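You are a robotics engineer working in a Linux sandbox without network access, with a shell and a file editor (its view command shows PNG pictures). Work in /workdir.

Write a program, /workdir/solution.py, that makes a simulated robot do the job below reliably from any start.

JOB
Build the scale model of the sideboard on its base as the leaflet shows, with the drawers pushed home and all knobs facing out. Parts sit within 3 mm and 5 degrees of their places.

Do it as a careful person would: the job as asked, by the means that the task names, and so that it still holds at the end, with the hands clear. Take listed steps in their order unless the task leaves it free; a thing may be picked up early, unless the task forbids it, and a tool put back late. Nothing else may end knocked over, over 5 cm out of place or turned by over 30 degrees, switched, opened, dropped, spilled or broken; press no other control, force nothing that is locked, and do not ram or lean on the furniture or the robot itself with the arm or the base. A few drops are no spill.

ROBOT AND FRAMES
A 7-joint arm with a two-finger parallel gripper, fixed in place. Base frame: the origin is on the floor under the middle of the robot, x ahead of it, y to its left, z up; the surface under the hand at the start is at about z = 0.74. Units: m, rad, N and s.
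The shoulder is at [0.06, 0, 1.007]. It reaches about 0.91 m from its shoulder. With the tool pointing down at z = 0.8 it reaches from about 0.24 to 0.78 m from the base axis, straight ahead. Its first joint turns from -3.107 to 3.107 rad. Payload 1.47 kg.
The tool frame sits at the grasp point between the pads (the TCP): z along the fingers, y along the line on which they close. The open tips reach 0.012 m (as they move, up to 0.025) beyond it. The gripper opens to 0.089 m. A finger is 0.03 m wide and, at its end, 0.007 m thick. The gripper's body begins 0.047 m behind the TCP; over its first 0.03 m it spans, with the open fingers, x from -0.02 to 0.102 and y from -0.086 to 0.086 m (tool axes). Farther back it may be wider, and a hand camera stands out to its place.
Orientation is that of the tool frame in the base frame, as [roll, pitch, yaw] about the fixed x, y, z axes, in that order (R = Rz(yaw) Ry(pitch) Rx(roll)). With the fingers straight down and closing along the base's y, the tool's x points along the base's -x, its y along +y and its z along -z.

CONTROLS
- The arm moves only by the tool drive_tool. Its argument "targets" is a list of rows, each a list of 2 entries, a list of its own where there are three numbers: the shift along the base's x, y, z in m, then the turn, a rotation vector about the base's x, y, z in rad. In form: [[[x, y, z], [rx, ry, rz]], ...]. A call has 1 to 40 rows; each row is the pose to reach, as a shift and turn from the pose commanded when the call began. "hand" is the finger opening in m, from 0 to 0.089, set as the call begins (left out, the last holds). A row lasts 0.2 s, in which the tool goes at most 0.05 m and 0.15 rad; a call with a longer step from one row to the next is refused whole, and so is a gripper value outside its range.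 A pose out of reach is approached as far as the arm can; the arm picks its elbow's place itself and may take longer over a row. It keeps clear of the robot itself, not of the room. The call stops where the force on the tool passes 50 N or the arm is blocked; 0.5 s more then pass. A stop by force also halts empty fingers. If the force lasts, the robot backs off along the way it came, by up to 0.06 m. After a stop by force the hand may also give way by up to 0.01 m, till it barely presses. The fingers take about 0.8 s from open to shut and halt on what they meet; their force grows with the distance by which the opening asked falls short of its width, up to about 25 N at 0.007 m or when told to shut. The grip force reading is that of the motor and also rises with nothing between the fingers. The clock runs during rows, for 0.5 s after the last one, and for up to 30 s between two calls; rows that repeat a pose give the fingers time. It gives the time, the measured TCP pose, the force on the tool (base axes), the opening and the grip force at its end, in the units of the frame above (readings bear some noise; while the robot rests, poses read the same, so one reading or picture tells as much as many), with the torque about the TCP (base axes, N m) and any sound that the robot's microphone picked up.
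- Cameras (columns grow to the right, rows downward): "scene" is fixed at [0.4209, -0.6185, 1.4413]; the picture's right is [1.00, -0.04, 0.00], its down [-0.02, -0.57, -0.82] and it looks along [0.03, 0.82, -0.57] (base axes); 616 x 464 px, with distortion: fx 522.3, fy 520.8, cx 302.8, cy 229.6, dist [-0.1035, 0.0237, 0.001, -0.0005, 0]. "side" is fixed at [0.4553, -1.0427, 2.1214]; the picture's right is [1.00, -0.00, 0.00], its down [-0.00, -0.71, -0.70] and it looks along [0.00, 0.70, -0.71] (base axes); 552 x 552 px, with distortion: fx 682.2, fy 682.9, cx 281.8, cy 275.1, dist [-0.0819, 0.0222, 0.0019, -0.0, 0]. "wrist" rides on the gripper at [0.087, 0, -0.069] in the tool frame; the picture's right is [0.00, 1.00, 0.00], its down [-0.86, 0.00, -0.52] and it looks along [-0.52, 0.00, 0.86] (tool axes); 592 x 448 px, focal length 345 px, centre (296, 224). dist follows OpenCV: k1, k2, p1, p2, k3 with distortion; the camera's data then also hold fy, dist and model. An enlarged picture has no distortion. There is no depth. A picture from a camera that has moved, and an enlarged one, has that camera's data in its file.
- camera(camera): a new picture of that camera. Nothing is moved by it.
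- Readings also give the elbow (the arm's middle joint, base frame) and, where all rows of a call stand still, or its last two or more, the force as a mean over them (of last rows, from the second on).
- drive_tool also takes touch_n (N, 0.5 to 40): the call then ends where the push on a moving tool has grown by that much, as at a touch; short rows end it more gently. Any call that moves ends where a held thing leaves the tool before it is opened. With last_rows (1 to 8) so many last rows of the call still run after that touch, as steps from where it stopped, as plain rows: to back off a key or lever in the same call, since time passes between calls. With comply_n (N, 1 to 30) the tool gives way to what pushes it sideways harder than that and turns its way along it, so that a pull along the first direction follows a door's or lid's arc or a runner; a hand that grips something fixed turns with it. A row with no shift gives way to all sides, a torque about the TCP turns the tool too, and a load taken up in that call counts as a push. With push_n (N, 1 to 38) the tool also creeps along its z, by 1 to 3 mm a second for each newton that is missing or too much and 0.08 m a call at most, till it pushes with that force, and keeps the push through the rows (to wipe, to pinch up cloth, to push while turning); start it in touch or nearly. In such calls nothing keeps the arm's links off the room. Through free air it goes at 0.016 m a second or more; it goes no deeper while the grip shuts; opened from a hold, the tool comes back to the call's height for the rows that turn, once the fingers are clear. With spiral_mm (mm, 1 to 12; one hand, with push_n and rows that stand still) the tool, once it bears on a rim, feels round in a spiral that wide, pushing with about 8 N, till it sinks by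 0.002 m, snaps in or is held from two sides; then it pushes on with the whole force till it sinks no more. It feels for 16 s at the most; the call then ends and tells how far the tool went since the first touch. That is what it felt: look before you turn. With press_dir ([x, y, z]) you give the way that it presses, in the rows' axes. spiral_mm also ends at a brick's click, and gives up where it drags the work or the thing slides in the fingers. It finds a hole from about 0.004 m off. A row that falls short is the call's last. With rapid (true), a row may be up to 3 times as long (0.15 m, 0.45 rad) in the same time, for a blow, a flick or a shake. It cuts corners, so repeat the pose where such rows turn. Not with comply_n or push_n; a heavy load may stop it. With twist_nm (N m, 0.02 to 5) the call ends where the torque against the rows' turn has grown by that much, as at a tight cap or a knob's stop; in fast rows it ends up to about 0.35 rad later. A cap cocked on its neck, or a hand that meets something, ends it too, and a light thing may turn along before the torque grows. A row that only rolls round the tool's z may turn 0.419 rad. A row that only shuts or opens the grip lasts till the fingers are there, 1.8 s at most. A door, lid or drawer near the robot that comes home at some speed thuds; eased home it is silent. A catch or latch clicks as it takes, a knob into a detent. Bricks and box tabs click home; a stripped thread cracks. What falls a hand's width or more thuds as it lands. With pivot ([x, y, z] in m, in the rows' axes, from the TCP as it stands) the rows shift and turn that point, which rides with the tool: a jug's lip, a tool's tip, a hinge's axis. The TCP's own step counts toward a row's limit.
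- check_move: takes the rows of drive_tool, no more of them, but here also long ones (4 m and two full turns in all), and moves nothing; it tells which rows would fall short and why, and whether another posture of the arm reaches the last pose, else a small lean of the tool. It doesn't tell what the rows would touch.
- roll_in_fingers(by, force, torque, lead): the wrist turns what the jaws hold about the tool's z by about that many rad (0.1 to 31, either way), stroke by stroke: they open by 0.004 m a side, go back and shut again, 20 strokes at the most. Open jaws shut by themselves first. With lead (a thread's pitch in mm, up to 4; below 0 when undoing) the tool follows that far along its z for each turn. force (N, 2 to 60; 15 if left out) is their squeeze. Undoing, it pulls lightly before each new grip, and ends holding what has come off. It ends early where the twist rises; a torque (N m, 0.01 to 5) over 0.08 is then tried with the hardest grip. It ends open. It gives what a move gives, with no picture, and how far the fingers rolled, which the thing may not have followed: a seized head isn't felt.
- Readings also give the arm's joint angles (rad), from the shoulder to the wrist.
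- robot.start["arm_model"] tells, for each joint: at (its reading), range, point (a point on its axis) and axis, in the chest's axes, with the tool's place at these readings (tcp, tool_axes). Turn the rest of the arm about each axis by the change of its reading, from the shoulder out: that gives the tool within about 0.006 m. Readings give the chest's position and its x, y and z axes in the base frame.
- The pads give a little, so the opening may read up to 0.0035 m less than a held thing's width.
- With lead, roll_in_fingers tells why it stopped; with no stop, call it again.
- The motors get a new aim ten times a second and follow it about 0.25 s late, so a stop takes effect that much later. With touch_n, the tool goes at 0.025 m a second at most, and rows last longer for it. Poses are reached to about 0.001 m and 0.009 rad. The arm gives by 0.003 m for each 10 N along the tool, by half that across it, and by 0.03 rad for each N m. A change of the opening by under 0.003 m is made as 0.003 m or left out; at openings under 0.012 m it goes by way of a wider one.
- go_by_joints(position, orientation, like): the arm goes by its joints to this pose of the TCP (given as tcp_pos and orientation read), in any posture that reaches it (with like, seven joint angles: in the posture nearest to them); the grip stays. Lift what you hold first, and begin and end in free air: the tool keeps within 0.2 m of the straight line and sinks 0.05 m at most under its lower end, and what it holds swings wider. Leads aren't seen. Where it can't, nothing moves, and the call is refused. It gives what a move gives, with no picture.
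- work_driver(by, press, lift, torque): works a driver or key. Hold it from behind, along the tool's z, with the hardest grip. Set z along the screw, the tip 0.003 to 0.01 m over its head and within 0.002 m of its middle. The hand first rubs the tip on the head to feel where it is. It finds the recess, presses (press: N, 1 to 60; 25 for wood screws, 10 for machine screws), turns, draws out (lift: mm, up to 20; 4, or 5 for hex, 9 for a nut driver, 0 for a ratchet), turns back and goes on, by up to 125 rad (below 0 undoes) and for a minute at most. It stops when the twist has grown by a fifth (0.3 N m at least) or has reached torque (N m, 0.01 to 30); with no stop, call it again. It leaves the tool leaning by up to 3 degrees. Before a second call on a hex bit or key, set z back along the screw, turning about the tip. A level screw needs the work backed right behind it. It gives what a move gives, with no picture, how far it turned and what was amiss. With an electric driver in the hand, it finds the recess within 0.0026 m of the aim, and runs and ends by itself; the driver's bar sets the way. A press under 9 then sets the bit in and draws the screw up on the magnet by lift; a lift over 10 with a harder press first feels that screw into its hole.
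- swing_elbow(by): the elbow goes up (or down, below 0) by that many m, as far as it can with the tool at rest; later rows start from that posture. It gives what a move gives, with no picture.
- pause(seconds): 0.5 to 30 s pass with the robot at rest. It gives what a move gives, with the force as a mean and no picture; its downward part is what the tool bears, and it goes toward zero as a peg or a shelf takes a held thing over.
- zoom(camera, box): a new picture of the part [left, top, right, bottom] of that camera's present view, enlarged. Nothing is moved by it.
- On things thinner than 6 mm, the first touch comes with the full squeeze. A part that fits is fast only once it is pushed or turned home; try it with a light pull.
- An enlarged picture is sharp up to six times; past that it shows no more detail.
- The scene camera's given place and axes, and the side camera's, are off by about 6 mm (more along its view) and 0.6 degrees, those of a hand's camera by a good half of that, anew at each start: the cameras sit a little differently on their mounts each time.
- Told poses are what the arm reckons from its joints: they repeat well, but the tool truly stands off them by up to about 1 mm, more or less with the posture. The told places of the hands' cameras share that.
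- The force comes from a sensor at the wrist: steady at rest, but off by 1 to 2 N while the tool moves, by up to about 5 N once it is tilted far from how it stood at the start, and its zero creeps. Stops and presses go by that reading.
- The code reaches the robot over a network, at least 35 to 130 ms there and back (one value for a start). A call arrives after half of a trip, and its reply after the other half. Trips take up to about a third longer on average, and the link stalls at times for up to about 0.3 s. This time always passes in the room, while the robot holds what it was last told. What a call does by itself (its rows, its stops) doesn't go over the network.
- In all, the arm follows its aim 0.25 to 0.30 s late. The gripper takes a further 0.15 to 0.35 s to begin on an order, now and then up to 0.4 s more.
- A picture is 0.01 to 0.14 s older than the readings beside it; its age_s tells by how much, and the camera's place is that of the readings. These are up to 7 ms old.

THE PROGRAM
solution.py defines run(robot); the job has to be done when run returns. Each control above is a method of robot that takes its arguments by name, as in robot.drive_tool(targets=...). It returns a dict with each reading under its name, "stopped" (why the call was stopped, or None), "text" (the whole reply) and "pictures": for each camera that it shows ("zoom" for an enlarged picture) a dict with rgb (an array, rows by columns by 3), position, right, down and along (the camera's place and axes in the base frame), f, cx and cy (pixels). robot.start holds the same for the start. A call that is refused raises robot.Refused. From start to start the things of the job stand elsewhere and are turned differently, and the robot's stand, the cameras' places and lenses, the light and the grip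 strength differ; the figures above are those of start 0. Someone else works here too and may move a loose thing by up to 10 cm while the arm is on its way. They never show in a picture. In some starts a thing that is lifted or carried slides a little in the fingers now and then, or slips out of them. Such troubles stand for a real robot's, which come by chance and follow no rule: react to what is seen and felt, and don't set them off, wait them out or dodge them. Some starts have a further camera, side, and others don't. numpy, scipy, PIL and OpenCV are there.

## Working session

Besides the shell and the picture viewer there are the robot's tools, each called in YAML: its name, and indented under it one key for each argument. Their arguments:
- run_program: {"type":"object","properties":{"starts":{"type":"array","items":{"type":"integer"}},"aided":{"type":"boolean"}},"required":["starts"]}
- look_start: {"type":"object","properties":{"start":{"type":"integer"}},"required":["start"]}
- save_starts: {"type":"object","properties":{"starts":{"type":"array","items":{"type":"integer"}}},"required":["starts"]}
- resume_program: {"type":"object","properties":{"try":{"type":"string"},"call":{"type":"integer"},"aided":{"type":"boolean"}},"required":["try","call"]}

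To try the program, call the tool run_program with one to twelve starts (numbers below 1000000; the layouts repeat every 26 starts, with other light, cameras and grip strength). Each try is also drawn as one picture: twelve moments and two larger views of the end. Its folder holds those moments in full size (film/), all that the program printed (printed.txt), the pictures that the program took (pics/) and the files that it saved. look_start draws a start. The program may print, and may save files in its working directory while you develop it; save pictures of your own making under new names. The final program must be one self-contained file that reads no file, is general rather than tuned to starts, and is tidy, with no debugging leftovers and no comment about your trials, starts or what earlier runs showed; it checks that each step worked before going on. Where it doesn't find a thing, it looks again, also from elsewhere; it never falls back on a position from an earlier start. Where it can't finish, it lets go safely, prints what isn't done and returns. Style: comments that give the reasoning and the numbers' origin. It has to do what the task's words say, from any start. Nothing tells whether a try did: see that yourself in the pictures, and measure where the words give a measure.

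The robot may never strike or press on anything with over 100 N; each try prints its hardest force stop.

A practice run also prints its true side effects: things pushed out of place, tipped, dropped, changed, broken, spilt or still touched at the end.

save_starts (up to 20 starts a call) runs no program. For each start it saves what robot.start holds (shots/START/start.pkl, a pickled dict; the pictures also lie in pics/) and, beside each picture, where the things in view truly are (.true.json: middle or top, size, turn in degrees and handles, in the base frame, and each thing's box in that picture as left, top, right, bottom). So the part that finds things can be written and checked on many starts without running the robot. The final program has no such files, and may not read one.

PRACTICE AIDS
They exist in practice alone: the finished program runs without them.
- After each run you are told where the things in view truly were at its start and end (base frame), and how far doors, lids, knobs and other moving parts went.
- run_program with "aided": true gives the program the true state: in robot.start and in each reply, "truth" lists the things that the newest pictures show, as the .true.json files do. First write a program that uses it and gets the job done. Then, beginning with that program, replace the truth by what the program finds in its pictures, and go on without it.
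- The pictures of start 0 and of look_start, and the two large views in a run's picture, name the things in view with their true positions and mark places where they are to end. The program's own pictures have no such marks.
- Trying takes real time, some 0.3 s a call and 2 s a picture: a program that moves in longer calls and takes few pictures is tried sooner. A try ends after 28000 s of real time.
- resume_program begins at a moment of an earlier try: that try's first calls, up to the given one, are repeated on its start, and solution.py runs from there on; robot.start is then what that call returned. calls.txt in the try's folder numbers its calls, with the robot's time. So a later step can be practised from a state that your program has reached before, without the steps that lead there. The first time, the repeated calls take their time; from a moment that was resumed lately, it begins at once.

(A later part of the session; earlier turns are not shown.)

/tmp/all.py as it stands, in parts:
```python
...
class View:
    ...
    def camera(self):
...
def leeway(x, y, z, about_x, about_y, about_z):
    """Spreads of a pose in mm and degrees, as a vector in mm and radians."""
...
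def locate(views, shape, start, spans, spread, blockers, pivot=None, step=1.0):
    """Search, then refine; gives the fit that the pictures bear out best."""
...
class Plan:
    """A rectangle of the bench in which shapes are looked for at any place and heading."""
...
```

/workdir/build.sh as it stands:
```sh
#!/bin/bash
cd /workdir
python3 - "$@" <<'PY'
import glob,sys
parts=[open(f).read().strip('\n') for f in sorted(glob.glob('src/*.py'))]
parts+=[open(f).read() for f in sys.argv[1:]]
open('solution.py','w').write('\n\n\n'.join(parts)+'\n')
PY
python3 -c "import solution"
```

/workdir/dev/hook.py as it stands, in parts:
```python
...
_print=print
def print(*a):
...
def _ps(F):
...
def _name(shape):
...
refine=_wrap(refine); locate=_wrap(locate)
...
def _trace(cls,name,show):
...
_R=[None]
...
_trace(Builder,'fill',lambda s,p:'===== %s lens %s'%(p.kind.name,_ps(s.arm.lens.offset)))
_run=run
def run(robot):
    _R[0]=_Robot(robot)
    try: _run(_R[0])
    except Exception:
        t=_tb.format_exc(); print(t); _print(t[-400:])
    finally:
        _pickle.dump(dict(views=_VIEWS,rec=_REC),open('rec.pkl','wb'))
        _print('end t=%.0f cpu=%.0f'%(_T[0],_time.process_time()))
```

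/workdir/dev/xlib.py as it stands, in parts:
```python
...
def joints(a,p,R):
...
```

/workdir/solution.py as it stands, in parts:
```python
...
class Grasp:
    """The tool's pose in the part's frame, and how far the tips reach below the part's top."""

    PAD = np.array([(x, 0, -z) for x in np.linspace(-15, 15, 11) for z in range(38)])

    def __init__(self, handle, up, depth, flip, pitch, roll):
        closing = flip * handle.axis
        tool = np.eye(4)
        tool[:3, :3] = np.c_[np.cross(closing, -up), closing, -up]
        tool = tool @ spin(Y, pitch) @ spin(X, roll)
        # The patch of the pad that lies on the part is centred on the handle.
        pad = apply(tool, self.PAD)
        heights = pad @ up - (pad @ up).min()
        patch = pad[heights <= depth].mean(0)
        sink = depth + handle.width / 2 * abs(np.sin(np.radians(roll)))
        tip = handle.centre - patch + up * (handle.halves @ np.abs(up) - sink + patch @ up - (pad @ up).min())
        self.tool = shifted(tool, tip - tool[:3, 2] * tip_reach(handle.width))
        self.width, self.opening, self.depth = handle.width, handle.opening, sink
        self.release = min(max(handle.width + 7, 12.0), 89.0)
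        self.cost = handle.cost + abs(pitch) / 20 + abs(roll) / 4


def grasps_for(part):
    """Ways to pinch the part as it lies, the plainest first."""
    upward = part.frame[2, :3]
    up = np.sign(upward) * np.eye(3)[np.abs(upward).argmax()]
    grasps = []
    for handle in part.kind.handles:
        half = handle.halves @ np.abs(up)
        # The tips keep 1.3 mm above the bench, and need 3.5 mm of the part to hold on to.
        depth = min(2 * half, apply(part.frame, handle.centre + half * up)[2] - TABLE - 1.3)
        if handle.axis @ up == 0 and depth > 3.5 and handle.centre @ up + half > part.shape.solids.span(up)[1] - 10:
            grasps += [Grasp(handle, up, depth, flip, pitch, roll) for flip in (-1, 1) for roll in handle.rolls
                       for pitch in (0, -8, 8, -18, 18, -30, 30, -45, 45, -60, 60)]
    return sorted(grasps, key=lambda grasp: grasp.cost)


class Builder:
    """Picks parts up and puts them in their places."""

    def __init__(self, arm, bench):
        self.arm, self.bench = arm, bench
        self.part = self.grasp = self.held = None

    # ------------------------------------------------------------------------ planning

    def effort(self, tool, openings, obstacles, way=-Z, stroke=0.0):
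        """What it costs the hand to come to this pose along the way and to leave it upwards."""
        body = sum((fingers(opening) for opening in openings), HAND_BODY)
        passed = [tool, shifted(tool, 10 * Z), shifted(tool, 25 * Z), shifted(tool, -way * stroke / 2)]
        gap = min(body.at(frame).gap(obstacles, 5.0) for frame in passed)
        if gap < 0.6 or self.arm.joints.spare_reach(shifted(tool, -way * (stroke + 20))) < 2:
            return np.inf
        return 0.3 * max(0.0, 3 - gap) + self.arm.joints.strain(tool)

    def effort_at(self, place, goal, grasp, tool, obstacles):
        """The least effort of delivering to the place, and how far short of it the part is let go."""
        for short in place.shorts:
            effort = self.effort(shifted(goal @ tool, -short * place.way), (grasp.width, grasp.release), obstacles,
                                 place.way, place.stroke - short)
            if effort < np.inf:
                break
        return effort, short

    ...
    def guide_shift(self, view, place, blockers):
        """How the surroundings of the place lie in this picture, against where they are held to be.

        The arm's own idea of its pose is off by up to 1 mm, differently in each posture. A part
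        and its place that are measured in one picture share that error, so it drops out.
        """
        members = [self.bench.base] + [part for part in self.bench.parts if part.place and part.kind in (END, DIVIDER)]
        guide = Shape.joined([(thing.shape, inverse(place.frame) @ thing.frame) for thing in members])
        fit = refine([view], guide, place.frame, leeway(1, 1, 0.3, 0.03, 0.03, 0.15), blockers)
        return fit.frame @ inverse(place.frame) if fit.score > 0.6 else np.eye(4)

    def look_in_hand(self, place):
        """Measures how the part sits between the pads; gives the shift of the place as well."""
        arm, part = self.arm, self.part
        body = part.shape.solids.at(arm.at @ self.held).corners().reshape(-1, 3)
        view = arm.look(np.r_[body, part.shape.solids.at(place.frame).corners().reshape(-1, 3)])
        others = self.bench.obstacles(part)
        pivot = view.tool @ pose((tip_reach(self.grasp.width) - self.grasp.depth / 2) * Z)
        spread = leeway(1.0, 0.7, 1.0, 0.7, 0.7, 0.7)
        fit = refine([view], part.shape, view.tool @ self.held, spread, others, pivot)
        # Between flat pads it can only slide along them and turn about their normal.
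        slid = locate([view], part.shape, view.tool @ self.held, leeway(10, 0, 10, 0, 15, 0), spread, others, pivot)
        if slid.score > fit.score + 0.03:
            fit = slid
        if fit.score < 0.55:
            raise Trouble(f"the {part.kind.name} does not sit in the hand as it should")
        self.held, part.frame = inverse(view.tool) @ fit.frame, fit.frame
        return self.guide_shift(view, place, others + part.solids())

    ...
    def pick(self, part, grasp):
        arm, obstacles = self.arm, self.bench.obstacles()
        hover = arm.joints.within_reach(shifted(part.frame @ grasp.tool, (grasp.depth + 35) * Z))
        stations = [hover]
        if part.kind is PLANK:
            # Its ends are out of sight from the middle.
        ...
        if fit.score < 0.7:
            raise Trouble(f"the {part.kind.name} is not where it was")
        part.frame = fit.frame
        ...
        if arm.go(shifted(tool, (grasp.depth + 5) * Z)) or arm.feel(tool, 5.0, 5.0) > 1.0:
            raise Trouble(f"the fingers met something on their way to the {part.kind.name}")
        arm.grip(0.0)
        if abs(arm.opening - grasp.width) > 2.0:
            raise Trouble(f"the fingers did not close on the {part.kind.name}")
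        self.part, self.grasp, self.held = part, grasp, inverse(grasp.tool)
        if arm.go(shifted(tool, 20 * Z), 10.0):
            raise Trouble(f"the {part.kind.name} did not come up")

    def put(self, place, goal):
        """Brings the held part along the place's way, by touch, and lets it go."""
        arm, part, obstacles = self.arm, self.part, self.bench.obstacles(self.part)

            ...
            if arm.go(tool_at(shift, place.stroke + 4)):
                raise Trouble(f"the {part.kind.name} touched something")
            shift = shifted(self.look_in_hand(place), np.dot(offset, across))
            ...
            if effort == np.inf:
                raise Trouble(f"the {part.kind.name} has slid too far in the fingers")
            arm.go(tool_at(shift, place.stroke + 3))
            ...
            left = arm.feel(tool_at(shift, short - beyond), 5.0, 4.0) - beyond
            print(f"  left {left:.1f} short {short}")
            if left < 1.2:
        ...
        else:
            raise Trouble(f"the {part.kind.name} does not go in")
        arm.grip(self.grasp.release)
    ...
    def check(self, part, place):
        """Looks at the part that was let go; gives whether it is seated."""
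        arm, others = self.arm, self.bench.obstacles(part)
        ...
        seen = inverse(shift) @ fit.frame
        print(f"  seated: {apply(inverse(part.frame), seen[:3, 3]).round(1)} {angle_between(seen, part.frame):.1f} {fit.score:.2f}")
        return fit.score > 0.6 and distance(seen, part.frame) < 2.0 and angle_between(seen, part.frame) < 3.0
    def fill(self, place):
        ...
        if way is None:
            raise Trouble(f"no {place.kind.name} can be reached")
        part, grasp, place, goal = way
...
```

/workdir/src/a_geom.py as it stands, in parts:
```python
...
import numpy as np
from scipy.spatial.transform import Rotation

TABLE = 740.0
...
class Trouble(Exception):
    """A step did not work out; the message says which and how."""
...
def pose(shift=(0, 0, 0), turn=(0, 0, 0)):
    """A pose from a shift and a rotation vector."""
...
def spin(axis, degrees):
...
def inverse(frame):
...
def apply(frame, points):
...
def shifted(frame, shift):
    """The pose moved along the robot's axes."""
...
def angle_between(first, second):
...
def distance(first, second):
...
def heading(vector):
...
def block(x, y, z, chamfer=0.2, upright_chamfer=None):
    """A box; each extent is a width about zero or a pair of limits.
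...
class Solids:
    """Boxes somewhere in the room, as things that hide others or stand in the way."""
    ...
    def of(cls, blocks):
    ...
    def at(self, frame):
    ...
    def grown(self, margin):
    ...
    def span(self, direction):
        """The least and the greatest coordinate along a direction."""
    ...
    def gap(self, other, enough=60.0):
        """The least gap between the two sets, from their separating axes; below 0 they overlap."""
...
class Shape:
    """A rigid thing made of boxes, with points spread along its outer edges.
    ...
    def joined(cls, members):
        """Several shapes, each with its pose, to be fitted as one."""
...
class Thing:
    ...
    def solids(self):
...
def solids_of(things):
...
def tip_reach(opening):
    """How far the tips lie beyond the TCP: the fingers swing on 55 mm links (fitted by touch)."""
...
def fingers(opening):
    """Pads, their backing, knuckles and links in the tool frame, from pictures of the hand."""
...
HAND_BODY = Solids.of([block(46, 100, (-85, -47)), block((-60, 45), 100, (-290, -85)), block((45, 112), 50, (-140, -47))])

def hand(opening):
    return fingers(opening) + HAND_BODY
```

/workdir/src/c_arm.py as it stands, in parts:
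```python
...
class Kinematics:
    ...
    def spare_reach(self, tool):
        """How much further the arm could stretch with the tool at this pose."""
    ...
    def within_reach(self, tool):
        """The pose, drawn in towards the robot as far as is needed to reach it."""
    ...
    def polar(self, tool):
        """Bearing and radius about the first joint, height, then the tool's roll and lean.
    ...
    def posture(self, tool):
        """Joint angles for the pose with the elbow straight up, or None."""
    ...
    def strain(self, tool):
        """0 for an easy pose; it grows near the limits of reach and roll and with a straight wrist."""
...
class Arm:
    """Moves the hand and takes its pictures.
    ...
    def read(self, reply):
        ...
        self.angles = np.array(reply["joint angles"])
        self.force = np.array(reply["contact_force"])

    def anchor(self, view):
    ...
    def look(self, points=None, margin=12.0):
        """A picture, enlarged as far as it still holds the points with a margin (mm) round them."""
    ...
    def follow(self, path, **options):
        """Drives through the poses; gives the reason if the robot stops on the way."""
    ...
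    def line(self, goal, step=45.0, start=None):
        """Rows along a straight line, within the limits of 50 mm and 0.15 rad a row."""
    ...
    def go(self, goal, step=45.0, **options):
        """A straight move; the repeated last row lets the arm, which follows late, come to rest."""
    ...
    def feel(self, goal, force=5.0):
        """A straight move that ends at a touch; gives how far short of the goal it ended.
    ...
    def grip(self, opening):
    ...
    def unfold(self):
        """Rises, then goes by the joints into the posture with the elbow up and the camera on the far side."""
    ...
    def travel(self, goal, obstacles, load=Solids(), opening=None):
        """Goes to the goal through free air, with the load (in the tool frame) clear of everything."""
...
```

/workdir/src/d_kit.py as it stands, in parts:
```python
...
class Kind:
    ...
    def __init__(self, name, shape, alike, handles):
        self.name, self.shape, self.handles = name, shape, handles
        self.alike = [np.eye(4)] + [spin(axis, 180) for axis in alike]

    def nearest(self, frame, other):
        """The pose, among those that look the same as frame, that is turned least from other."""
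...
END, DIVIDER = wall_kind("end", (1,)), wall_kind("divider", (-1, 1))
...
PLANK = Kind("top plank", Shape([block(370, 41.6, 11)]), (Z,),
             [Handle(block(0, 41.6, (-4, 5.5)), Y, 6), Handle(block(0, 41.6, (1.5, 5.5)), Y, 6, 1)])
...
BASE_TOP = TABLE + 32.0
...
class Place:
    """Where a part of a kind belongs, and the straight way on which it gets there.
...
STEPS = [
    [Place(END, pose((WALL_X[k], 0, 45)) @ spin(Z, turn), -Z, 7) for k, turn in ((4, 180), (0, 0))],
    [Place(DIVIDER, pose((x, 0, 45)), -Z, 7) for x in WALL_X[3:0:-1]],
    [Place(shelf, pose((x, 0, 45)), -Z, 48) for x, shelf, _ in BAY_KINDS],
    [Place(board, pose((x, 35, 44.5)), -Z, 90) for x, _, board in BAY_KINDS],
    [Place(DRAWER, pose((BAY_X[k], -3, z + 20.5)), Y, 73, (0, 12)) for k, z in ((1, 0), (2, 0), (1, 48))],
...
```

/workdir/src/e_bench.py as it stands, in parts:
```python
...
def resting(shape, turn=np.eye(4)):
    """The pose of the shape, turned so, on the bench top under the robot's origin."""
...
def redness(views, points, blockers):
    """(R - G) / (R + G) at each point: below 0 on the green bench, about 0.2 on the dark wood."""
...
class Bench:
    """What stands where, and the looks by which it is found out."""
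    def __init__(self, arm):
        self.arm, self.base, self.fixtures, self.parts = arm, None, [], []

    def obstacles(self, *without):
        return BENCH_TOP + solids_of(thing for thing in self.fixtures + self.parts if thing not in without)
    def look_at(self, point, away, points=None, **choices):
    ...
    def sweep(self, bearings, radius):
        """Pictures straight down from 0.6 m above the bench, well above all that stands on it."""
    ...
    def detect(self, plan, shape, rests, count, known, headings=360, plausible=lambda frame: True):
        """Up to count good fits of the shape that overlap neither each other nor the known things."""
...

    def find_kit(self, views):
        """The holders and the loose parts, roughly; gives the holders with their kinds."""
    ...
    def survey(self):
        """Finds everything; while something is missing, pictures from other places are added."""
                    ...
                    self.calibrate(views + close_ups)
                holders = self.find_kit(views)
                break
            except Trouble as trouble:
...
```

View /workdir/v/a.png

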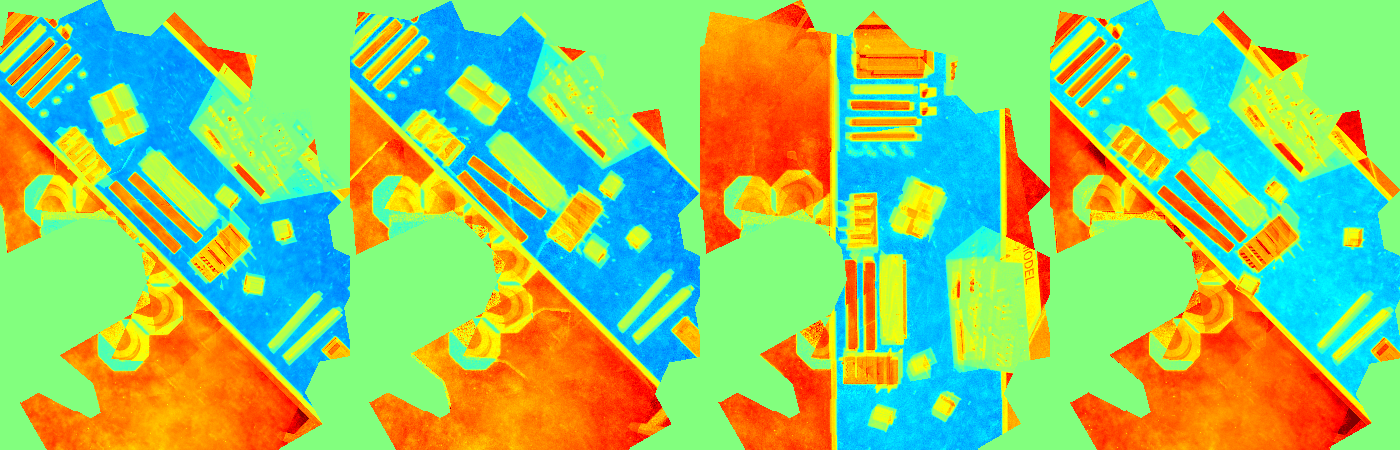

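```bash
cd /workdir && python3 - <<'EOF'
def sub(f,a,b):
    s=open(f).read(); assert s.count(a)==1,(f,a,s.count(a)); open(f,'w').write(s.replace(a,b))
sub('src/a_geom.py','''def hand(opening):
    return fingers(opening) + HAND_BODY
''','''def hand(opening):
    return fingers(opening) + HAND_BODY


def touching(tool, way, opening, solids):
    """The tool, moved along the way to where its fingers, coming from afar, first touch the solids."""
    tool = shifted(tool, -150 * way)
    for _ in range(80):
        tool = shifted(tool, way * max(0.0, fingers(opening).at(tool).gap(solids)))
    return tool
''')
sub('src/e_bench.py','''        self.arm, self.base, self.fixtures, self.parts = arm, None, [], []
''','''        self.arm, self.base, self.fixtures, self.parts = arm, None, [], []
        self.green = self.top = None
''')
sub('src/e_bench.py','''    def find_kit(self, views):''','''    def map_top(self, views):
        """Notes where the bare green top shows, on a 10 mm grid; its hull is the bench's outline."""
        grid = np.array(list(itertools.product(range(-700, 700, 10), range(-400, 300, 10), [TABLE - BASE_TOP])))
        points = apply(self.base.frame, grid)
        red = redness(views, points, Solids())
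        green = (red < np.percentile(red, 15) / 2).reshape(140, 70).astype(np.uint8)
        self.green = points[cv2.morphologyEx(green, cv2.MORPH_OPEN, np.ones((3, 3))).ravel() > 0, :2]
        self.top = cv2.convexHull(self.green.astype(np.float32))

    def inside(self, point):
        """How far the point lies within the bench's outline."""
        return cv2.pointPolygonTest(self.top, (float(point[0]), float(point[1])), True)

    def bare_spots(self, radius):
        """Middles of free round patches of the bench, those within easy reach first."""
        tree, spots = cKDTree(self.green), []
        filled = tree.query_ball_point(self.green, radius, return_length=True)
        middles = self.green[filled >= 0.98 * filled.max()]
        things = solids_of(self.fixtures + self.parts)
        for middle in sorted(middles, key=lambda point: abs(np.linalg.norm(point - self.arm.joints.shoulder[:2]) - 520)):
            if all(np.linalg.norm(middle - spot[:2]) > 45 for spot in spots):
                if Solids.of([block(1.6 * radius, 1.6 * radius, (0, 50))]).at(pose((*middle, TABLE))).gap(things) > 5:
                    spots.append(np.r_[middle, 0])
                    yield spots[-1]

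    def find_kit(self, views):''')
sub('src/e_bench.py','''                holders = self.find_kit(views)
''','''                self.map_top(views)
                holders = self.find_kit(views)
''')
sub('src/a_geom.py','from scipy.spatial.transform','from scipy.spatial import cKDTree\nfrom scipy.spatial.transform')
s=open('src/e_bench.py').read()
s=s.rstrip('\n')+'''

    def find_again(self, part):
        """Looks for a part that is not where it was: round that spot first, then all over the bench."""
        known = [thing for thing in self.fixtures + self.parts if thing is not part]
        spot = np.r_[part.frame[:2, 3], TABLE]
        near = [self.look_at(spot + shift * self.base.frame[:3, 0], 400) for shift in (-70, 70)]
        for wide in (False, True):
            if wide:
                plan = Plan(self.sweep(range(-60, 109, 24), 560), self.base.frame, (-750, 800), (-350, 480))
            else:
                plan = Plan(near, pose(spot), (-330, 330), (-330, 330))
            found = self.detect(plan, part.shape, part.kind.rests, 1, known, plausible=part.kind.coloured(plan.views))
            if found:
                part.frame, part.holder = found[0].frame, None
                return
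        raise Trouble(f"a {part.kind.name} is lost")
'''
open('src/e_bench.py','w').write(s)
sub('src/e_bench.py','''plausible=part.kind.coloured(plan.views))''',''')''')
sub('src/e_bench.py','''part.kind.rests, 1, known, )''','''[resting(part.shape, turn) for turn in part.kind.lying], 1, known)''')
sub('src/d_kit.py','''        self.alike = [np.eye(4)] + [spin(axis, 180) for axis in alike]
''','''        self.alike = [np.eye(4)] + [spin(axis, 180) for axis in alike]
        self.lying = [np.eye(4)]
''')
EOF
cat > src/f_job.py <<'EOF'
# ---------------------------------------------------------------------------- planning

class Grasp:
    """The tool's pose in the part's frame, and how far the tips reach below the part's top."""

    PAD = np.array([(x, 0, -z) for x in np.linspace(-15, 15, 11) for z in range(38)])

    def __init__(self, handle, up, depth, flip, pitch, roll):
        closing = flip * handle.axis
        tool = np.eye(4)
        tool[:3, :3] = np.c_[np.cross(closing, -up), closing, -up]
        tool = tool @ spin(Y, pitch) @ spin(X, roll)
        # The patch of the pad that lies on the part is centred on the handle.
        pad = apply(tool, self.PAD)
        heights = pad @ up - (pad @ up).min()
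        patch = pad[heights <= depth].mean(0)
        sink = depth + handle.width / 2 * abs(np.sin(np.radians(roll)))
        tip = handle.centre - patch + up * (handle.halves @ np.abs(up) - sink + patch @ up - (pad @ up).min())
        self.tool = shifted(tool, tip - tool[:3, 2] * tip_reach(handle.width))
        self.width, self.opening, self.depth = handle.width, handle.opening, sink
        self.release = min(max(handle.width + 7, 12.0), 89.0)
        self.cost = handle.cost + abs(pitch) / 20 + abs(roll) / 4


def grasps_for(part):
    """Ways to pinch the part as it lies, the plainest first."""
    upward = part.frame[2, :3]
    up = np.sign(upward) * np.eye(3)[np.abs(upward).argmax()]
    grasps = []
    for handle in part.kind.handles:
        half = handle.halves @ np.abs(up)
        # The tips keep 1.3 mm above the bench, and need 3.5 mm of the part to hold on to.
        depth = min(2 * half, apply(part.frame, handle.centre + half * up)[2] - TABLE - 1.3)
        if handle.axis @ up == 0 and depth > 3.5 and handle.centre @ up + half > part.shape.solids.span(up)[1] - 10:
            grasps += [Grasp(handle, up, depth, flip, pitch, roll) for flip in (-1, 1) for roll in handle.rolls
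                       for pitch in (0, -8, 8, -18, 18, -30, 30, -45, 45, -60, 60)]
    return sorted(grasps, key=lambda grasp: grasp.cost)


class Move:
    """A part, the grasp on it, and the pose in which it is to be let go at a place."""

    def __init__(self, part, grasp, place, goal, cost):
        self.part, self.grasp, self.place, self.goal, self.cost = part, grasp, place, goal, cost


class Planner:
    """Works out, without moving, how the hand can bring a part to its place."""

    def __init__(self, joints, bench):
        self.joints, self.bench = joints, bench

    def effort(self, tool, openings, obstacles, way=-Z, stroke=0.0):
        """What it costs the hand to come to this pose along the way and to leave it upwards."""
        if self.joints.spare_reach(tool) < 2 or self.joints.spare_reach(shifted(tool, -way * (stroke + 20))) < 2:
            return np.inf
        body, least = sum((fingers(opening) for opening in openings), HAND_BODY), 5.0
        for shift in (0 * Z, 10 * Z, 25 * Z, -way * stroke / 2):
            least = body.at(shifted(tool, shift)).gap(obstacles, least)
            if least < 0.6:
                return np.inf
        return 0.3 * max(0.0, 3 - least) + self.joints.strain(tool)

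    def effort_at(self, place, goal, grasp, tool, obstacles):
        """The least effort of delivering to the place, and how far short of it the part is let go."""
        for short in place.shorts:
            effort = self.effort(shifted(goal @ tool, -short * place.way), (grasp.width, grasp.release), obstacles,
                                 place.way, place.stroke - short)
            if effort < np.inf:
                break
        return effort, short

    def direct(self, parts, places, limit=np.inf):
        """The easiest move of one of the parts to one of the places, or None."""
        best = None
        for part in parts:
            obstacles = self.bench.obstacles(part)
            for grasp in grasps_for(part):
                if grasp.cost >= limit:
                    break
                taking = grasp.cost + self.effort(part.frame @ grasp.tool, (grasp.width, grasp.opening), obstacles)
                if taking < limit and fingers(grasp.opening - 2).at(grasp.tool).gap(part.shape.solids) > 0:
                    for place, turn in itertools.product(places, part.kind.alike):
                        cost = taking + self.effort_at(place, place.frame @ turn, grasp, grasp.tool, obstacles)[0]
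                        if cost < limit:
                            best, limit = Move(part, grasp, place, place.frame @ turn, cost), cost
        return best

    def easy_from(self, part, frame, place, limit):
        """Whether the part could go straight to the place if it lay at this pose."""
        kept, part.frame = part.frame, frame
        move = self.direct([part], [place], limit)
        part.frame = kept
        return move is not None

    def by_way_of_bench(self, parts, place):
        """A move to a bare spot from which the part can be taken as its place needs, or None."""
        shape, spots = place.kind.shape, []
        radius = np.linalg.norm(shape.points[:, :2], axis=1).max() + 8
        for middle in itertools.islice(self.bench.bare_spots(radius), 8 if radius < 100 else 0):
            for turn in range(0, 360, 45):
                frame = pose(middle) @ spin(Z, heading(place.frame[:3, 0]) + turn) @ resting(shape)
                if self.easy_from(parts[0], frame, place, 1.0):
                    spots.append(Place(place.kind, frame, -Z, 3))
        return self.direct(parts, spots)

    def drag(self, parts, place):
        """A part, a pose with the shut fingertips on it, and a shift that frees it; or None."""
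        for length, part, angle in itertools.product((20, 35, 55, 80, 110), parts, range(-90, 270, 45)):
            way = (place.frame @ spin(Z, angle))[:3, 0]
            others = solids_of(thing for thing in self.bench.fixtures + self.bench.parts if thing is not part)
            room = min(part.solids().gap(others) - 0.5, 4.0)
            # It goes 10 mm further than needed, since it may lag behind the fingers.
            shift = (length + 10) * way
            if (all(part.solids().at(pose(share * shift)).gap(others) > room for share in np.linspace(0.2, 1, 5))
                    and self.bench.inside(part.frame[:3, 3] + shift) > 25
                    and self.easy_from(part, shifted(part.frame, length * way), place, 3.0)):
                tool = self.press_on(part, shift)
                if tool is not None:
                    return part, tool, shift
        return None

    def press_on(self, part, shift):
        """The easiest pose in which the shut fingertips bear on the part's middle all along the shift."""
        obstacles, best, limit = self.bench.obstacles(part).grown(2.0), None, np.inf
        for lean, turn, axis in itertools.product((0, -15, 15, -30, 30), range(0, 360, 90), (X, Y)):
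            tool = spin(Z, heading(part.frame[:3, 0]) + turn) @ spin(X, 180) @ spin(axis, lean)
            corners = fingers(0.0).at(tool).corners().reshape(-1, 3)
            tip = corners[corners[:, 2] < corners[:, 2].min() + 0.5].mean(0)
            tool = touching(shifted(tool, part.frame[:3, 3] - tip), -Z, 0.0, part.solids())
            cost = abs(lean) / 20 + (axis is Y) + sum(self.effort(shifted(tool, share * shift), (0.0,), obstacles)
                                                      for share in (0, 0.5, 1))
            if cost < limit:
                best, limit = tool, cost
        return best


# ---------------------------------------------------------------------------- the job

class Builder:
    """Picks parts up and puts them in their places."""

    def __init__(self, arm, bench):
        self.arm, self.bench, self.planner = arm, bench, Planner(arm.joints, bench)
        self.part = self.grasp = self.held = self.origin = None

    # ------------------------------------------------------------------------ seeing

    def guide_shift(self, view, place, blockers):
        """How the surroundings of the place lie in this picture, against where they are held to be.

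        The arm's own idea of its pose is off by up to 1 mm, differently in each posture. A part
        and its place that are measured in one picture share that error, so it drops out.
        """
        members = [self.bench.base] + [part for part in self.bench.parts if part.place and part.kind in (END, DIVIDER)]
        guide = Shape.joined([(thing.shape, inverse(place.frame) @ thing.frame) for thing in members])
        fit = refine([view], guide, place.frame, leeway(1, 1, 0.3, 0.03, 0.03, 0.15), blockers)
        return fit.frame @ inverse(place.frame) if fit.score > 0.6 else np.eye(4)

    def look_in_hand(self, place):
        """Measures how the part sits between the pads; gives the shift of the place as well."""
        arm, part = self.arm, self.part
        body = part.shape.solids.at(arm.at @ self.held).corners().reshape(-1, 3)
        view = arm.look(np.r_[body, part.shape.solids.at(place.frame).corners().reshape(-1, 3)])
        others = self.bench.obstacles(part)
        pivot = view.tool @ pose((tip_reach(self.grasp.width) - self.grasp.depth / 2) * Z)
        spread = leeway(1.0, 0.7, 1.0, 0.7, 0.7, 0.7)
        fit = refine([view], part.shape, view.tool @ self.held, spread, others, pivot)
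        # Between flat pads it can only slide along them and turn about their normal.
        slid = locate([view], part.shape, view.tool @ self.held, leeway(10, 0, 10, 0, 15, 0), spread, others, pivot)
        if slid.score > fit.score + 0.07:
            fit = slid
        if fit.score < 0.55:
            raise Trouble(f"the {part.kind.name} does not sit in the hand as it should")
        self.held, part.frame = inverse(view.tool) @ fit.frame, fit.frame
        return self.guide_shift(view, place, others + part.solids())

    def come_over(self, part, tool, height, opening):
        """Goes over the tool pose and measures the part from there; gives the pose, moved with the part."""
        arm, before = self.arm, part.frame
        hover = arm.joints.within_reach(shifted(tool, height * Z))
        stations = [hover]
        if part.kind is PLANK:
            # Its ends are out of sight from the middle.
            stations.insert(0, shifted(hover, 150 * hover[:3, 0] * (1, 1, 0) + 70 * Z))
        views = []
        for station in stations:
            arm.travel(station, self.bench.obstacles(), opening=opening)
            views.append(arm.look(part.solids().corners().reshape(-1, 3)))
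        fit = locate(views, part.shape, part.frame, leeway(6, 6, 0, 0, 0, 4), leeway(2, 2, 0.4, 0.5, 0.5, 1.5),
                     self.bench.obstacles(part))
        if fit.score < 0.7:
            raise Trouble(f"the {part.kind.name} is not where it was")
        part.frame = fit.frame
        return part.frame @ inverse(before) @ tool

    # ------------------------------------------------------------------------ handling

    def pick(self, part, grasp):
        arm = self.arm
        tool = self.come_over(part, part.frame @ grasp.tool, grasp.depth + 35, grasp.opening)
        if arm.go(shifted(tool, (grasp.depth + 5) * Z)) or arm.feel(tool) > 1.0:
            raise Trouble(f"the fingers met something on their way to the {part.kind.name}")
        arm.grip(0.0)
        if abs(arm.opening - grasp.width) > 2.0:
            raise Trouble(f"the fingers did not close on the {part.kind.name}")
        self.part, self.grasp, self.held = part, grasp, inverse(grasp.tool)
        self.origin = Place(part.kind, part.frame, -Z, 18 if part.holder else 3)
        if arm.go(shifted(tool, 20 * Z), 10.0):
            raise Trouble(f"the {part.kind.name} did not come up")

    def drag(self, part, tool, shift):
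        """Slides the part over the bench under the fingertips, whose rubber grips better than the bench."""
        arm = self.arm
        tool = self.come_over(part, tool, 40, 0.0)
        arm.go(shifted(tool, 6 * Z))
        arm.feel(shifted(tool, -3 * Z), 4.0)
        start = arm.aim
        arm.follow([start] * 3 + arm.line(shifted(start, shift), 5.0), push_n=6, press_dir=[0, 0, -1])
        part.frame = shifted(part.frame, (arm.at - start)[:3, 3] * (1, 1, 0))
        arm.aim = arm.at
        arm.go(shifted(arm.aim, 25 * Z))

    def slide_in(self, tool, way, beyond):
        """Feels along the way to the tool pose, giving way to chamfers; gives how far short it ends."""
        arm, unloaded = self.arm, self.arm.force
        for _ in range(4):
            left = arm.feel(shifted(tool, beyond * way)) - beyond
            if left < 1.2:
                break
            # Pressed 1.5 mm further, about 5 N, a chamfer pushes towards the opening.
            stop = arm.aim
            arm.follow([shifted(stop, 1.5 * way)] * 2)
            push = arm.force - unloaded
            aside = push - (push @ way) * way
            print(f"  left {left:.1f} push {(push @ tool[:3, :3]).round(1)} moment {(arm.moment @ tool[:3, :3]).round(2)}")
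            if np.linalg.norm(aside) < 0.8:
                break
            nudge = 0.5 * aside / np.linalg.norm(aside)
            tool = shifted(tool, nudge)
            arm.go(shifted(stop, nudge - way))
        return left

    def put(self, place, goal):
        """Brings the held part along the place's way, by touch, and lets it go."""
        arm, part, obstacles = self.arm, self.part, self.bench.obstacles(self.part)

        def tool_at(shift, back):
            return shifted(shift @ goal @ inverse(self.held), place.lift - back * place.way)

        arm.travel(tool_at(np.eye(4), place.stroke + 25), obstacles, part.shape.solids.at(self.held))
        shift = self.look_in_hand(place)
        across = [axis for axis in goal[:3, :3].T if abs(axis @ place.way) < 0.5]
        for offset in ((0, 0), (0, 0), (1, 0), (-1, 0), (0, 1), (0, -1)):
            if arm.go(tool_at(shift, place.stroke + 4)):
                raise Trouble(f"the {part.kind.name} touched something")
            shift = shifted(self.look_in_hand(place), np.dot(offset, across))
            effort, short = self.planner.effort_at(place, goal, self.grasp, inverse(self.held), obstacles)
            if effort == np.inf:
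                raise Trouble(f"the {part.kind.name} has slid too far in the fingers")
            arm.go(tool_at(shift, place.stroke + 3))
            left = self.slide_in(tool_at(shift, short), place.way, 0.0 if short else 3.5)
            print(f"  left {left:.1f} short {short}")
            if left < 1.2:
                break
        else:
            raise Trouble(f"the {part.kind.name} does not go in")
        arm.grip(self.grasp.release)
        part.frame, part.holder, self.part = goal, None, None
        arm.go(shifted(arm.aim, (self.grasp.depth + 6) * Z), 15.0)
        if short:
            self.push_home(part, place, tool_at(shift, 0), short)

    def push_home(self, part, place, tool, short):
        """Pushes the part the rest of its way with the fingers; tool is where they would hold it there."""
        arm = self.arm
        arm.grip(12.0)
        home = touching(tool, place.way, 12.0, part.solids())
        start = shifted(home, -(short + 4) * place.way)
        arm.go(shifted(start, max(0.0, (arm.aim - start)[2, 3]) * Z))
        arm.go(start, 15.0)
        left = arm.feel(shifted(home, 3.5 * place.way), 6.0) - 3.5
        print(f"  pushed {left:.1f}")
        arm.go(start, 15.0)

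    def check(self, part, place):
        """Looks at the part that was let go; gives whether it is seated."""
        arm, others = self.arm, self.bench.obstacles(part)
        arm.go(shifted(arm.aim, 30 * Z), hand=0.05 if arm.opening < 50 else arm.opening / 1000)
        view = arm.look(part.solids().corners().reshape(-1, 3))
        shift = self.guide_shift(view, place, others + part.solids())
        fit = locate([view], part.shape, shift @ part.frame, leeway(3, 3, 7, 0, 0, 0), leeway(1, 1, 2, 1, 1, 1), others)
        seen = inverse(shift) @ fit.frame
        print(f"  seated: {apply(inverse(part.frame), seen[:3, 3]).round(1)} {angle_between(seen, part.frame):.1f} {fit.score:.2f}")
        return fit.score > 0.6 and distance(seen, part.frame) < 2.0 and angle_between(seen, part.frame) < 3.0

    def recover(self, part):
        """Frees the hand and finds out where the part is now."""
        arm = self.arm
        arm.go(arm.joints.within_reach(shifted(arm.aim, 40 * Z)), 15.0)
        if self.part and arm.opening > self.grasp.width - 2:
            self.put(self.origin, self.origin.frame)
        else:
            self.part = None
            self.bench.find_again(part)

    def fill(self, place):
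        parts = [part for part in self.bench.parts if part.kind is place.kind and part.place is None]
        for _ in range(5):
            move = self.planner.direct(parts, [place]) or self.planner.by_way_of_bench(parts, place)
            drag = None if move else self.planner.drag(parts, place)
            if not (move or drag):
                raise Trouble(f"no {place.kind.name} can be reached")
            part = move.part if move else drag[0]
            try:
                if drag:
                    self.drag(*drag)
                    continue
                self.pick(part, move.grasp)
                self.put(move.place, move.goal)
                if move.place is place:
                    self.check(part, place)
                    part.place = place
                    return
            except Trouble as trouble:
                print("Trouble:", trouble)
                self.recover(part)
        raise Trouble(f"the {place.kind.name} would not go in its place")


def run(robot):
    arm = Arm(robot)
    bench = Bench(arm)
    arm.unfold()
    bench.survey()
    builder = Builder(arm, bench)
    for step in STEPS:
        for place in step:
            builder.fill(place.at(bench.base.frame))
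    arm.go(shifted(arm.aim, 100 * Z))
EOF
python3 - <<'EOF'
def sub(f,a,b):
    s=open(f).read(); assert s.count(a)==1,(f,a,s.count(a)); open(f,'w').write(s.replace(a,b))
sub('/workdir/src/c_arm.py','''        self.force = np.array(reply["contact_force"])
''','''        self.force, self.moment = np.array(reply["contact_force"]), np.array(reply["moment"])
''')
sub('/workdir/dev/hook.py','''_run=run
''','''_trace(Builder,'drag',lambda s,p,t,sh:'%s at %s by %s tool %s'%(p.kind.name,_ps(inverse(s.bench.base.frame)@p.frame),sh.round(),np.round(s.arm.joints.polar(t))))
_trace(Bench,'find_again',lambda s,p:'%s at %s'%(p.kind.name,_ps(p.frame)))
_STATES=[]
def _state(b):
    return dict(base=b.base.frame,fixtures=[(_name(t.shape),t.frame) for t in b.fixtures],green=b.green,top=b.top,
        parts=[(_name(p.shape),p.frame,b.fixtures.index(p.holder) if p.holder else None,p.place is not None) for p in b.parts])
_fill=Builder.fill
def _fill2(self,place):
    _STATES.append(_state(self.bench))
    try: _fill(self,place)
    except Trouble as t:
        print('Trouble (gave up):',t); _print('gave up:',t)
        self.arm.grip(min(89,self.arm.opening+15)); self.part=None
        self.arm.go(self.arm.joints.within_reach(shifted(self.arm.aim,80*Z)))
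        self.bench.parts=[p for p in self.bench.parts if p is not _LAST[0] or p.place]
Builder.fill=_fill2
_LAST=[None]; _recover=Builder.recover
def _recover2(self,part):
    _LAST[0]=part; _print('trouble t=%.0f %s'%(_T[0],_sys.exc_info()[1])[:110] if False else ('trouble t=%.0f %s'%(_T[0],_sys.exc_info()[1]))[:120])
    _R[0].camera(camera='scene')
    _recover(self,part)
Builder.recover=_recover2
_run=run
''')
sub('/workdir/dev/hook.py','dict(views=_VIEWS,rec=_REC)','dict(views=_VIEWS,rec=_REC,states=_STATES,start={k:v for k,v in robot.start.items() if k!="pictures"})')
EOF
./build.sh dev/hook.py
```

```text
(no output)
```

run_program:
  starts: [0,3]

```text
start 0: the program ran to its end; ended at 837 s after 493 calls; force stops 0; side effects: none; picture: runs/011_start0/film.png
truly, at the start (base frame, m): model end middle [-0.001, 0.512, 0.8], turned -50.0 degrees; model divider middle [-0.03, 0.547, 0.8], turned -50.0 degrees; model divider middle [0.029, 0.476, 0.8], turned -50.0 degrees; model divider middle [0.089, 0.406, 0.8], turned -50.0 degrees; model end middle [0.059, 0.441, 0.8], turned 130.0 degrees; wide model shelf middle [0.105, 0.662, 0.761], turned -65.0 degrees; wide model backboard middle [0.622, 0.127, 0.793], turned -47.0 degrees; narrow model shelf middle [0.151, 0.563, 0.761], turned -65.0 degrees; narrow model backboard middle [0.566, 0.076, 0.793], turned -47.0 degrees; narrow model shelf middle [0.238, 0.603, 0.761], turned -65.0 degrees; narrow model backboard middle [0.594, 0.101, 0.793], turned -47.0 degrees; wide model shelf middle [0.192, 0.702, 0.761], turned -65.0 degrees; wide model backboard middle [0.65, 0.153, 0.793], turned -47.0 degrees; model drawer middle [0.705, -0.038, 0.76], turned -101.0 degrees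; model drawer middle [0.824, 0.173, 0.76], turned 14.0 degrees; model drawer middle [0.609, 0.307, 0.76], turned 51.0 degrees
truly, at the end (base frame, m): model end middle [0.292, 0.465, 0.817], turned -45.0 degrees; model divider middle [0.363, 0.394, 0.817], turned -45.0 degrees; model divider middle [0.414, 0.343, 0.817], turned -45.0 degrees; model divider middle [0.465, 0.292, 0.817], turned -45.0 degrees; model end middle [0.536, 0.222, 0.817], turned 135.0 degrees; wide model shelf middle [0.327, 0.43, 0.817], turned -45.0 degrees; wide model backboard middle [0.525, 0.281, 0.817], turned 135.0 degrees; narrow model shelf middle [0.388, 0.369, 0.817], turned -45.0 degrees; narrow model backboard middle [0.464, 0.343, 0.817], turned 135.0 degrees; narrow model shelf middle [0.44, 0.318, 0.817], turned -45.0 degrees; narrow model backboard middle [0.413, 0.394, 0.817], turned 135.0 degrees; wide model shelf middle [0.501, 0.257, 0.817], turned -45.0 degrees; wide model backboard middle [0.351, 0.455, 0.817], turned 135.0 degrees; model drawer middle [0.434, 0.312, 0.792], turned -45.0 degrees; model drawer middle [0.383, 0.363, 0.84], turned -45.0 degrees; model drawer middle [0.378, 0.36, 0.792], turned -44.0 degrees
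end t=836 cpu=69

start 3: the program ran to its end; ended at 123 s after 58 calls; force stops 0; side effects: none; picture: runs/011_start3/film.png
truly, at the start (base frame, m): model end middle [0.366, 0.269, 0.8], turned -88.0 degrees; model divider middle [0.365, 0.314, 0.8], turned -88.0 degrees; model divider middle [0.367, 0.222, 0.8], turned -88.0 degrees; model divider middle [0.37, 0.13, 0.8], turned -88.0 degrees; model end middle [0.369, 0.176, 0.8], turned 92.0 degrees; wide model shelf middle [0.554, 0.325, 0.761], turned -113.0 degrees; wide model backboard middle [0.448, -0.39, 0.793], turned -90.0 degrees; narrow model shelf middle [0.511, 0.225, 0.761], turned -113.0 degrees; narrow model backboard middle [0.372, -0.39, 0.793], turned -90.0 degrees; narrow model shelf middle [0.6, 0.188, 0.761], turned -113.0 degrees; narrow model backboard middle [0.41, -0.39, 0.793], turned -90.0 degrees; wide model shelf middle [0.642, 0.288, 0.761], turned -113.0 degrees; wide model backboard middle [0.486, -0.391, 0.793], turned -90.0 degrees; model drawer middle [0.59, -0.358, 0.76], turned 113.0 degrees; model drawer middle [0.442, -0.566, 0.76], turned 73.0 degrees; model drawer middle [0.678, -0.521, 0.76], turned 150.0 degrees
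truly, at the end (base frame, m): model end middle [0.366, 0.269, 0.8], turned -88.0 degrees; model divider middle [0.365, 0.314, 0.8], turned -88.0 degrees; model divider middle [0.367, 0.222, 0.8], turned -88.0 degrees; model divider middle [0.37, 0.13, 0.8], turned -88.0 degrees; model end middle [0.369, 0.176, 0.8], turned 92.0 degrees; wide model shelf middle [0.554, 0.325, 0.761], turned -113.0 degrees; wide model backboard middle [0.448, -0.39, 0.793], turned -90.0 degrees; narrow model shelf middle [0.511, 0.225, 0.761], turned -113.0 degrees; narrow model backboard middle [0.372, -0.39, 0.793], turned -90.0 degrees; narrow model shelf middle [0.6, 0.188, 0.761], turned -113.0 degrees; narrow model backboard middle [0.41, -0.39, 0.793], turned -90.0 degrees; wide model shelf middle [0.642, 0.288, 0.761], turned -113.0 degrees; wide model backboard middle [0.486, -0.391, 0.793], turned -90.0 degrees; model drawer middle [0.59, -0.358, 0.76], turned 113.0 degrees; model drawer middle [0.442, -0.566, 0.76], turned 73.0 degrees; model drawer middle [0.678, -0.521, 0.76], turned 150.0 degrees
         ~~~~^^^^^^^
  File "solution.py", line 1471, in run
    bench.survey()
    ~~~~~~~~~~~~^^
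  File "solution.py", line 1116, in survey
    raise missing
  File "solution.py", line 1111, in survey
    holders = self.find_kit(views)
  File "solution.py", line 1060, in find_kit
    raise Trouble(f"the {holder.name} is not to be seen")
<run_path>.Trouble: the rack of uprights is not to be seen

end t=123 cpu=63
```

```bash
cd /workdir && cat > dev/brief.sh <<'EOF'
#!/bin/bash
# short digest of a run's log
grep -E "fill call|left|pushed|Trouble|drag call|find_again|seated|text:" /workdir/runs/$1/log.txt | sed -E 's/fill call ([0-9]+) t=([0-9]+) cpu=[0-9]+: ===== ([a-z ]+) lens.*/\n[\1] \3:/; s/ short 0(\.0)?$//; s/  +/ /g' | tr '\n' '~' | sed 's/~~/\n/g; s/~/;/g' | cut -c1-${2:-420}
EOF
chmod +x dev/brief.sh; dev/brief.sh 011_start0 700
```

```text
;[43] end:; left 0.1; seated: [-0. 0.8 -1. ] 0.6 0.98
[59] end:; left 5.3 push [0.1 0.6 0.3] moment [ 0.08 0. -0.01]; left 5.3; left 0.3; seated: [-0. -0.9 -0.9] 0.5 0.98
[80] divider:; left -0.2; seated: [ 0. 0.6 -0.5] 0.4 0.95
[96] divider:; left -0.2; seated: [ 0.1 0.7 -0.8] 0.3 0.94
[112] divider:; left 0.0; seated: [ 0.1 0.4 -0.3] 0.3 0.98
[128] wide shelf:; left -0.1; seated: [2.1 0.3 0.2] 0.1 0.90
[144] narrow shelf:; left 0.4; seated: [2.1 0.3 0.4] 0.1 0.97
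[160] narrow shelf:; left 1.9 push [ 0.3 -0.1 -0.1] moment [-0.03 0.03 -0.01]; left 1.9; left 0.3; seated: [-0.1 0.2 0.6] 0.3 1.00
[181] wide shelf:; left 0.2; seated: [-3.7 -1.1 6.4] 0.2 0.92
[197] wide backboard:; left 0.6; seated: [-1.2 -0. -2.8] 0.2 1.00
[214] narrow backboard:; left 0.3; seated: [-3.2 0.4 -2.3] 0.4 1.00
[232] narrow backboard:; left 0.1; seated: [-3.6 0.1 -3.7] 0.7 1.00
[250] wide backboard:; left 0.3; seated: [-0. -0. -1.7] 0.0 0.99
[268] drawer:; left 61.2 push [ 0.1 2.5 -0.4] moment [-0.11 -0.03 0.01]; left 61.2 short 12; left 61.2 push [-0.3 2.4 -0.2] moment [-0.11 -0. -0.01]; left 61.2 short 12; left 60.9 push [ 0.3 4. -0.9] moment [-0.08 -0.01 0.11]; left 61.2 push [0.4 3. 0.5] moment [-0.1 -0.1 0.06]; left 61.2 short 12; left 61.4 push [-0.1 3.6 -0.8] moment [-0.04 -0.01 0.02]; left 0.0 short 12; pushed -3.5; seated: [-1.3 -5.7 0.5] 0.6 0.92
[310] drawer:; left 61.0 push [0.5 2.9 0.2] moment [-0.1 -0.09 0. ]; left 61.0 short 12; left 61.4 push [-0.4 4. -1.3] moment [-0.06 -0.06 -0.01]; left 60.8 push [-0.3 3. -0.6] moment [-0.14 -0.03 -0.01]; left 60.8 short 12; left 61.2 push [-0.2 2.7 -1.3] moment [-0.1 -0.04 0. ]; left 61.2 push [-0. 2.7 -1. ] moment [-0.11 -0.06 0. ]; left 0.0 short 12; pushed -3.5; seated: [ 2.3 -1.9 6.5] 0.7 0.98
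[350] drawer:; left 60.0 push [ 0.3 3. -1.1] moment [-0.09 -0.11 -0.02]; left 59.8 push [ 0.3 3.7 -1.5] moment [-0.08 -0.11 -0.04]; left 60.0 push [-0.2 3.4 -0.9] moment [-0.03 -0.07 -0.05]; left 59.6 push [-0.2 0.4 -0.7] moment [ 0.12 -0.04 0.01]; left 59.6; left 60.1 push [ 0.3 3.5 -1. ] moment [-0.03 -0.13 -0.04]; left 60.0 push [ 0.9 4.3 -1.3] moment [-0.04 -0.19 -0.04]; left -0.3; seated: [0.3 0. 0.8] 0.8 0.98
[386] door:; left 1.3 push [-0.3 0.3 -2.7] moment [0.06 0.06 0.01]; left 1.3; left 0.5; seated: [-2.2 -0.3 -3.2] 0.6 0.91
[407] door:; left 89.9 push [-0.4 0. -3. ] moment [-0.08 0.13 0.04]; left 89.9; left 90.1 push [ 0.4 -0.4 -3. ] moment [ 0.04 -0.11 0.01]; left 90.1; left 0.2; seated: [ 0.2 -0.4 2.2] 0.3 0.90
[433] top plank:; left 2.6 push [ 0.5 0.5 -0.3] moment [ 0.14 -0.11 -0.02]; left 2.6; left 5.1 push [ 1.4 2.1 -3.2] moment [ 0.01 -0.19 0.01]; left -0.4; seated: [-1.4 0.1 0.1] 0.1 1.00
[459] top plank:;drag call 459 t=782 cpu=68: top plank at (12.1 -90.7 -27.2 | 0.0 0.1 1.9) by [-32. -32. -0.] tool [ 42. 403. 776. 95. 1. -15.]; left 0.0 short 4.7; pushed 0.0; seated: [ 1.3 0.2 -0.6] 0.5 1.00;
```

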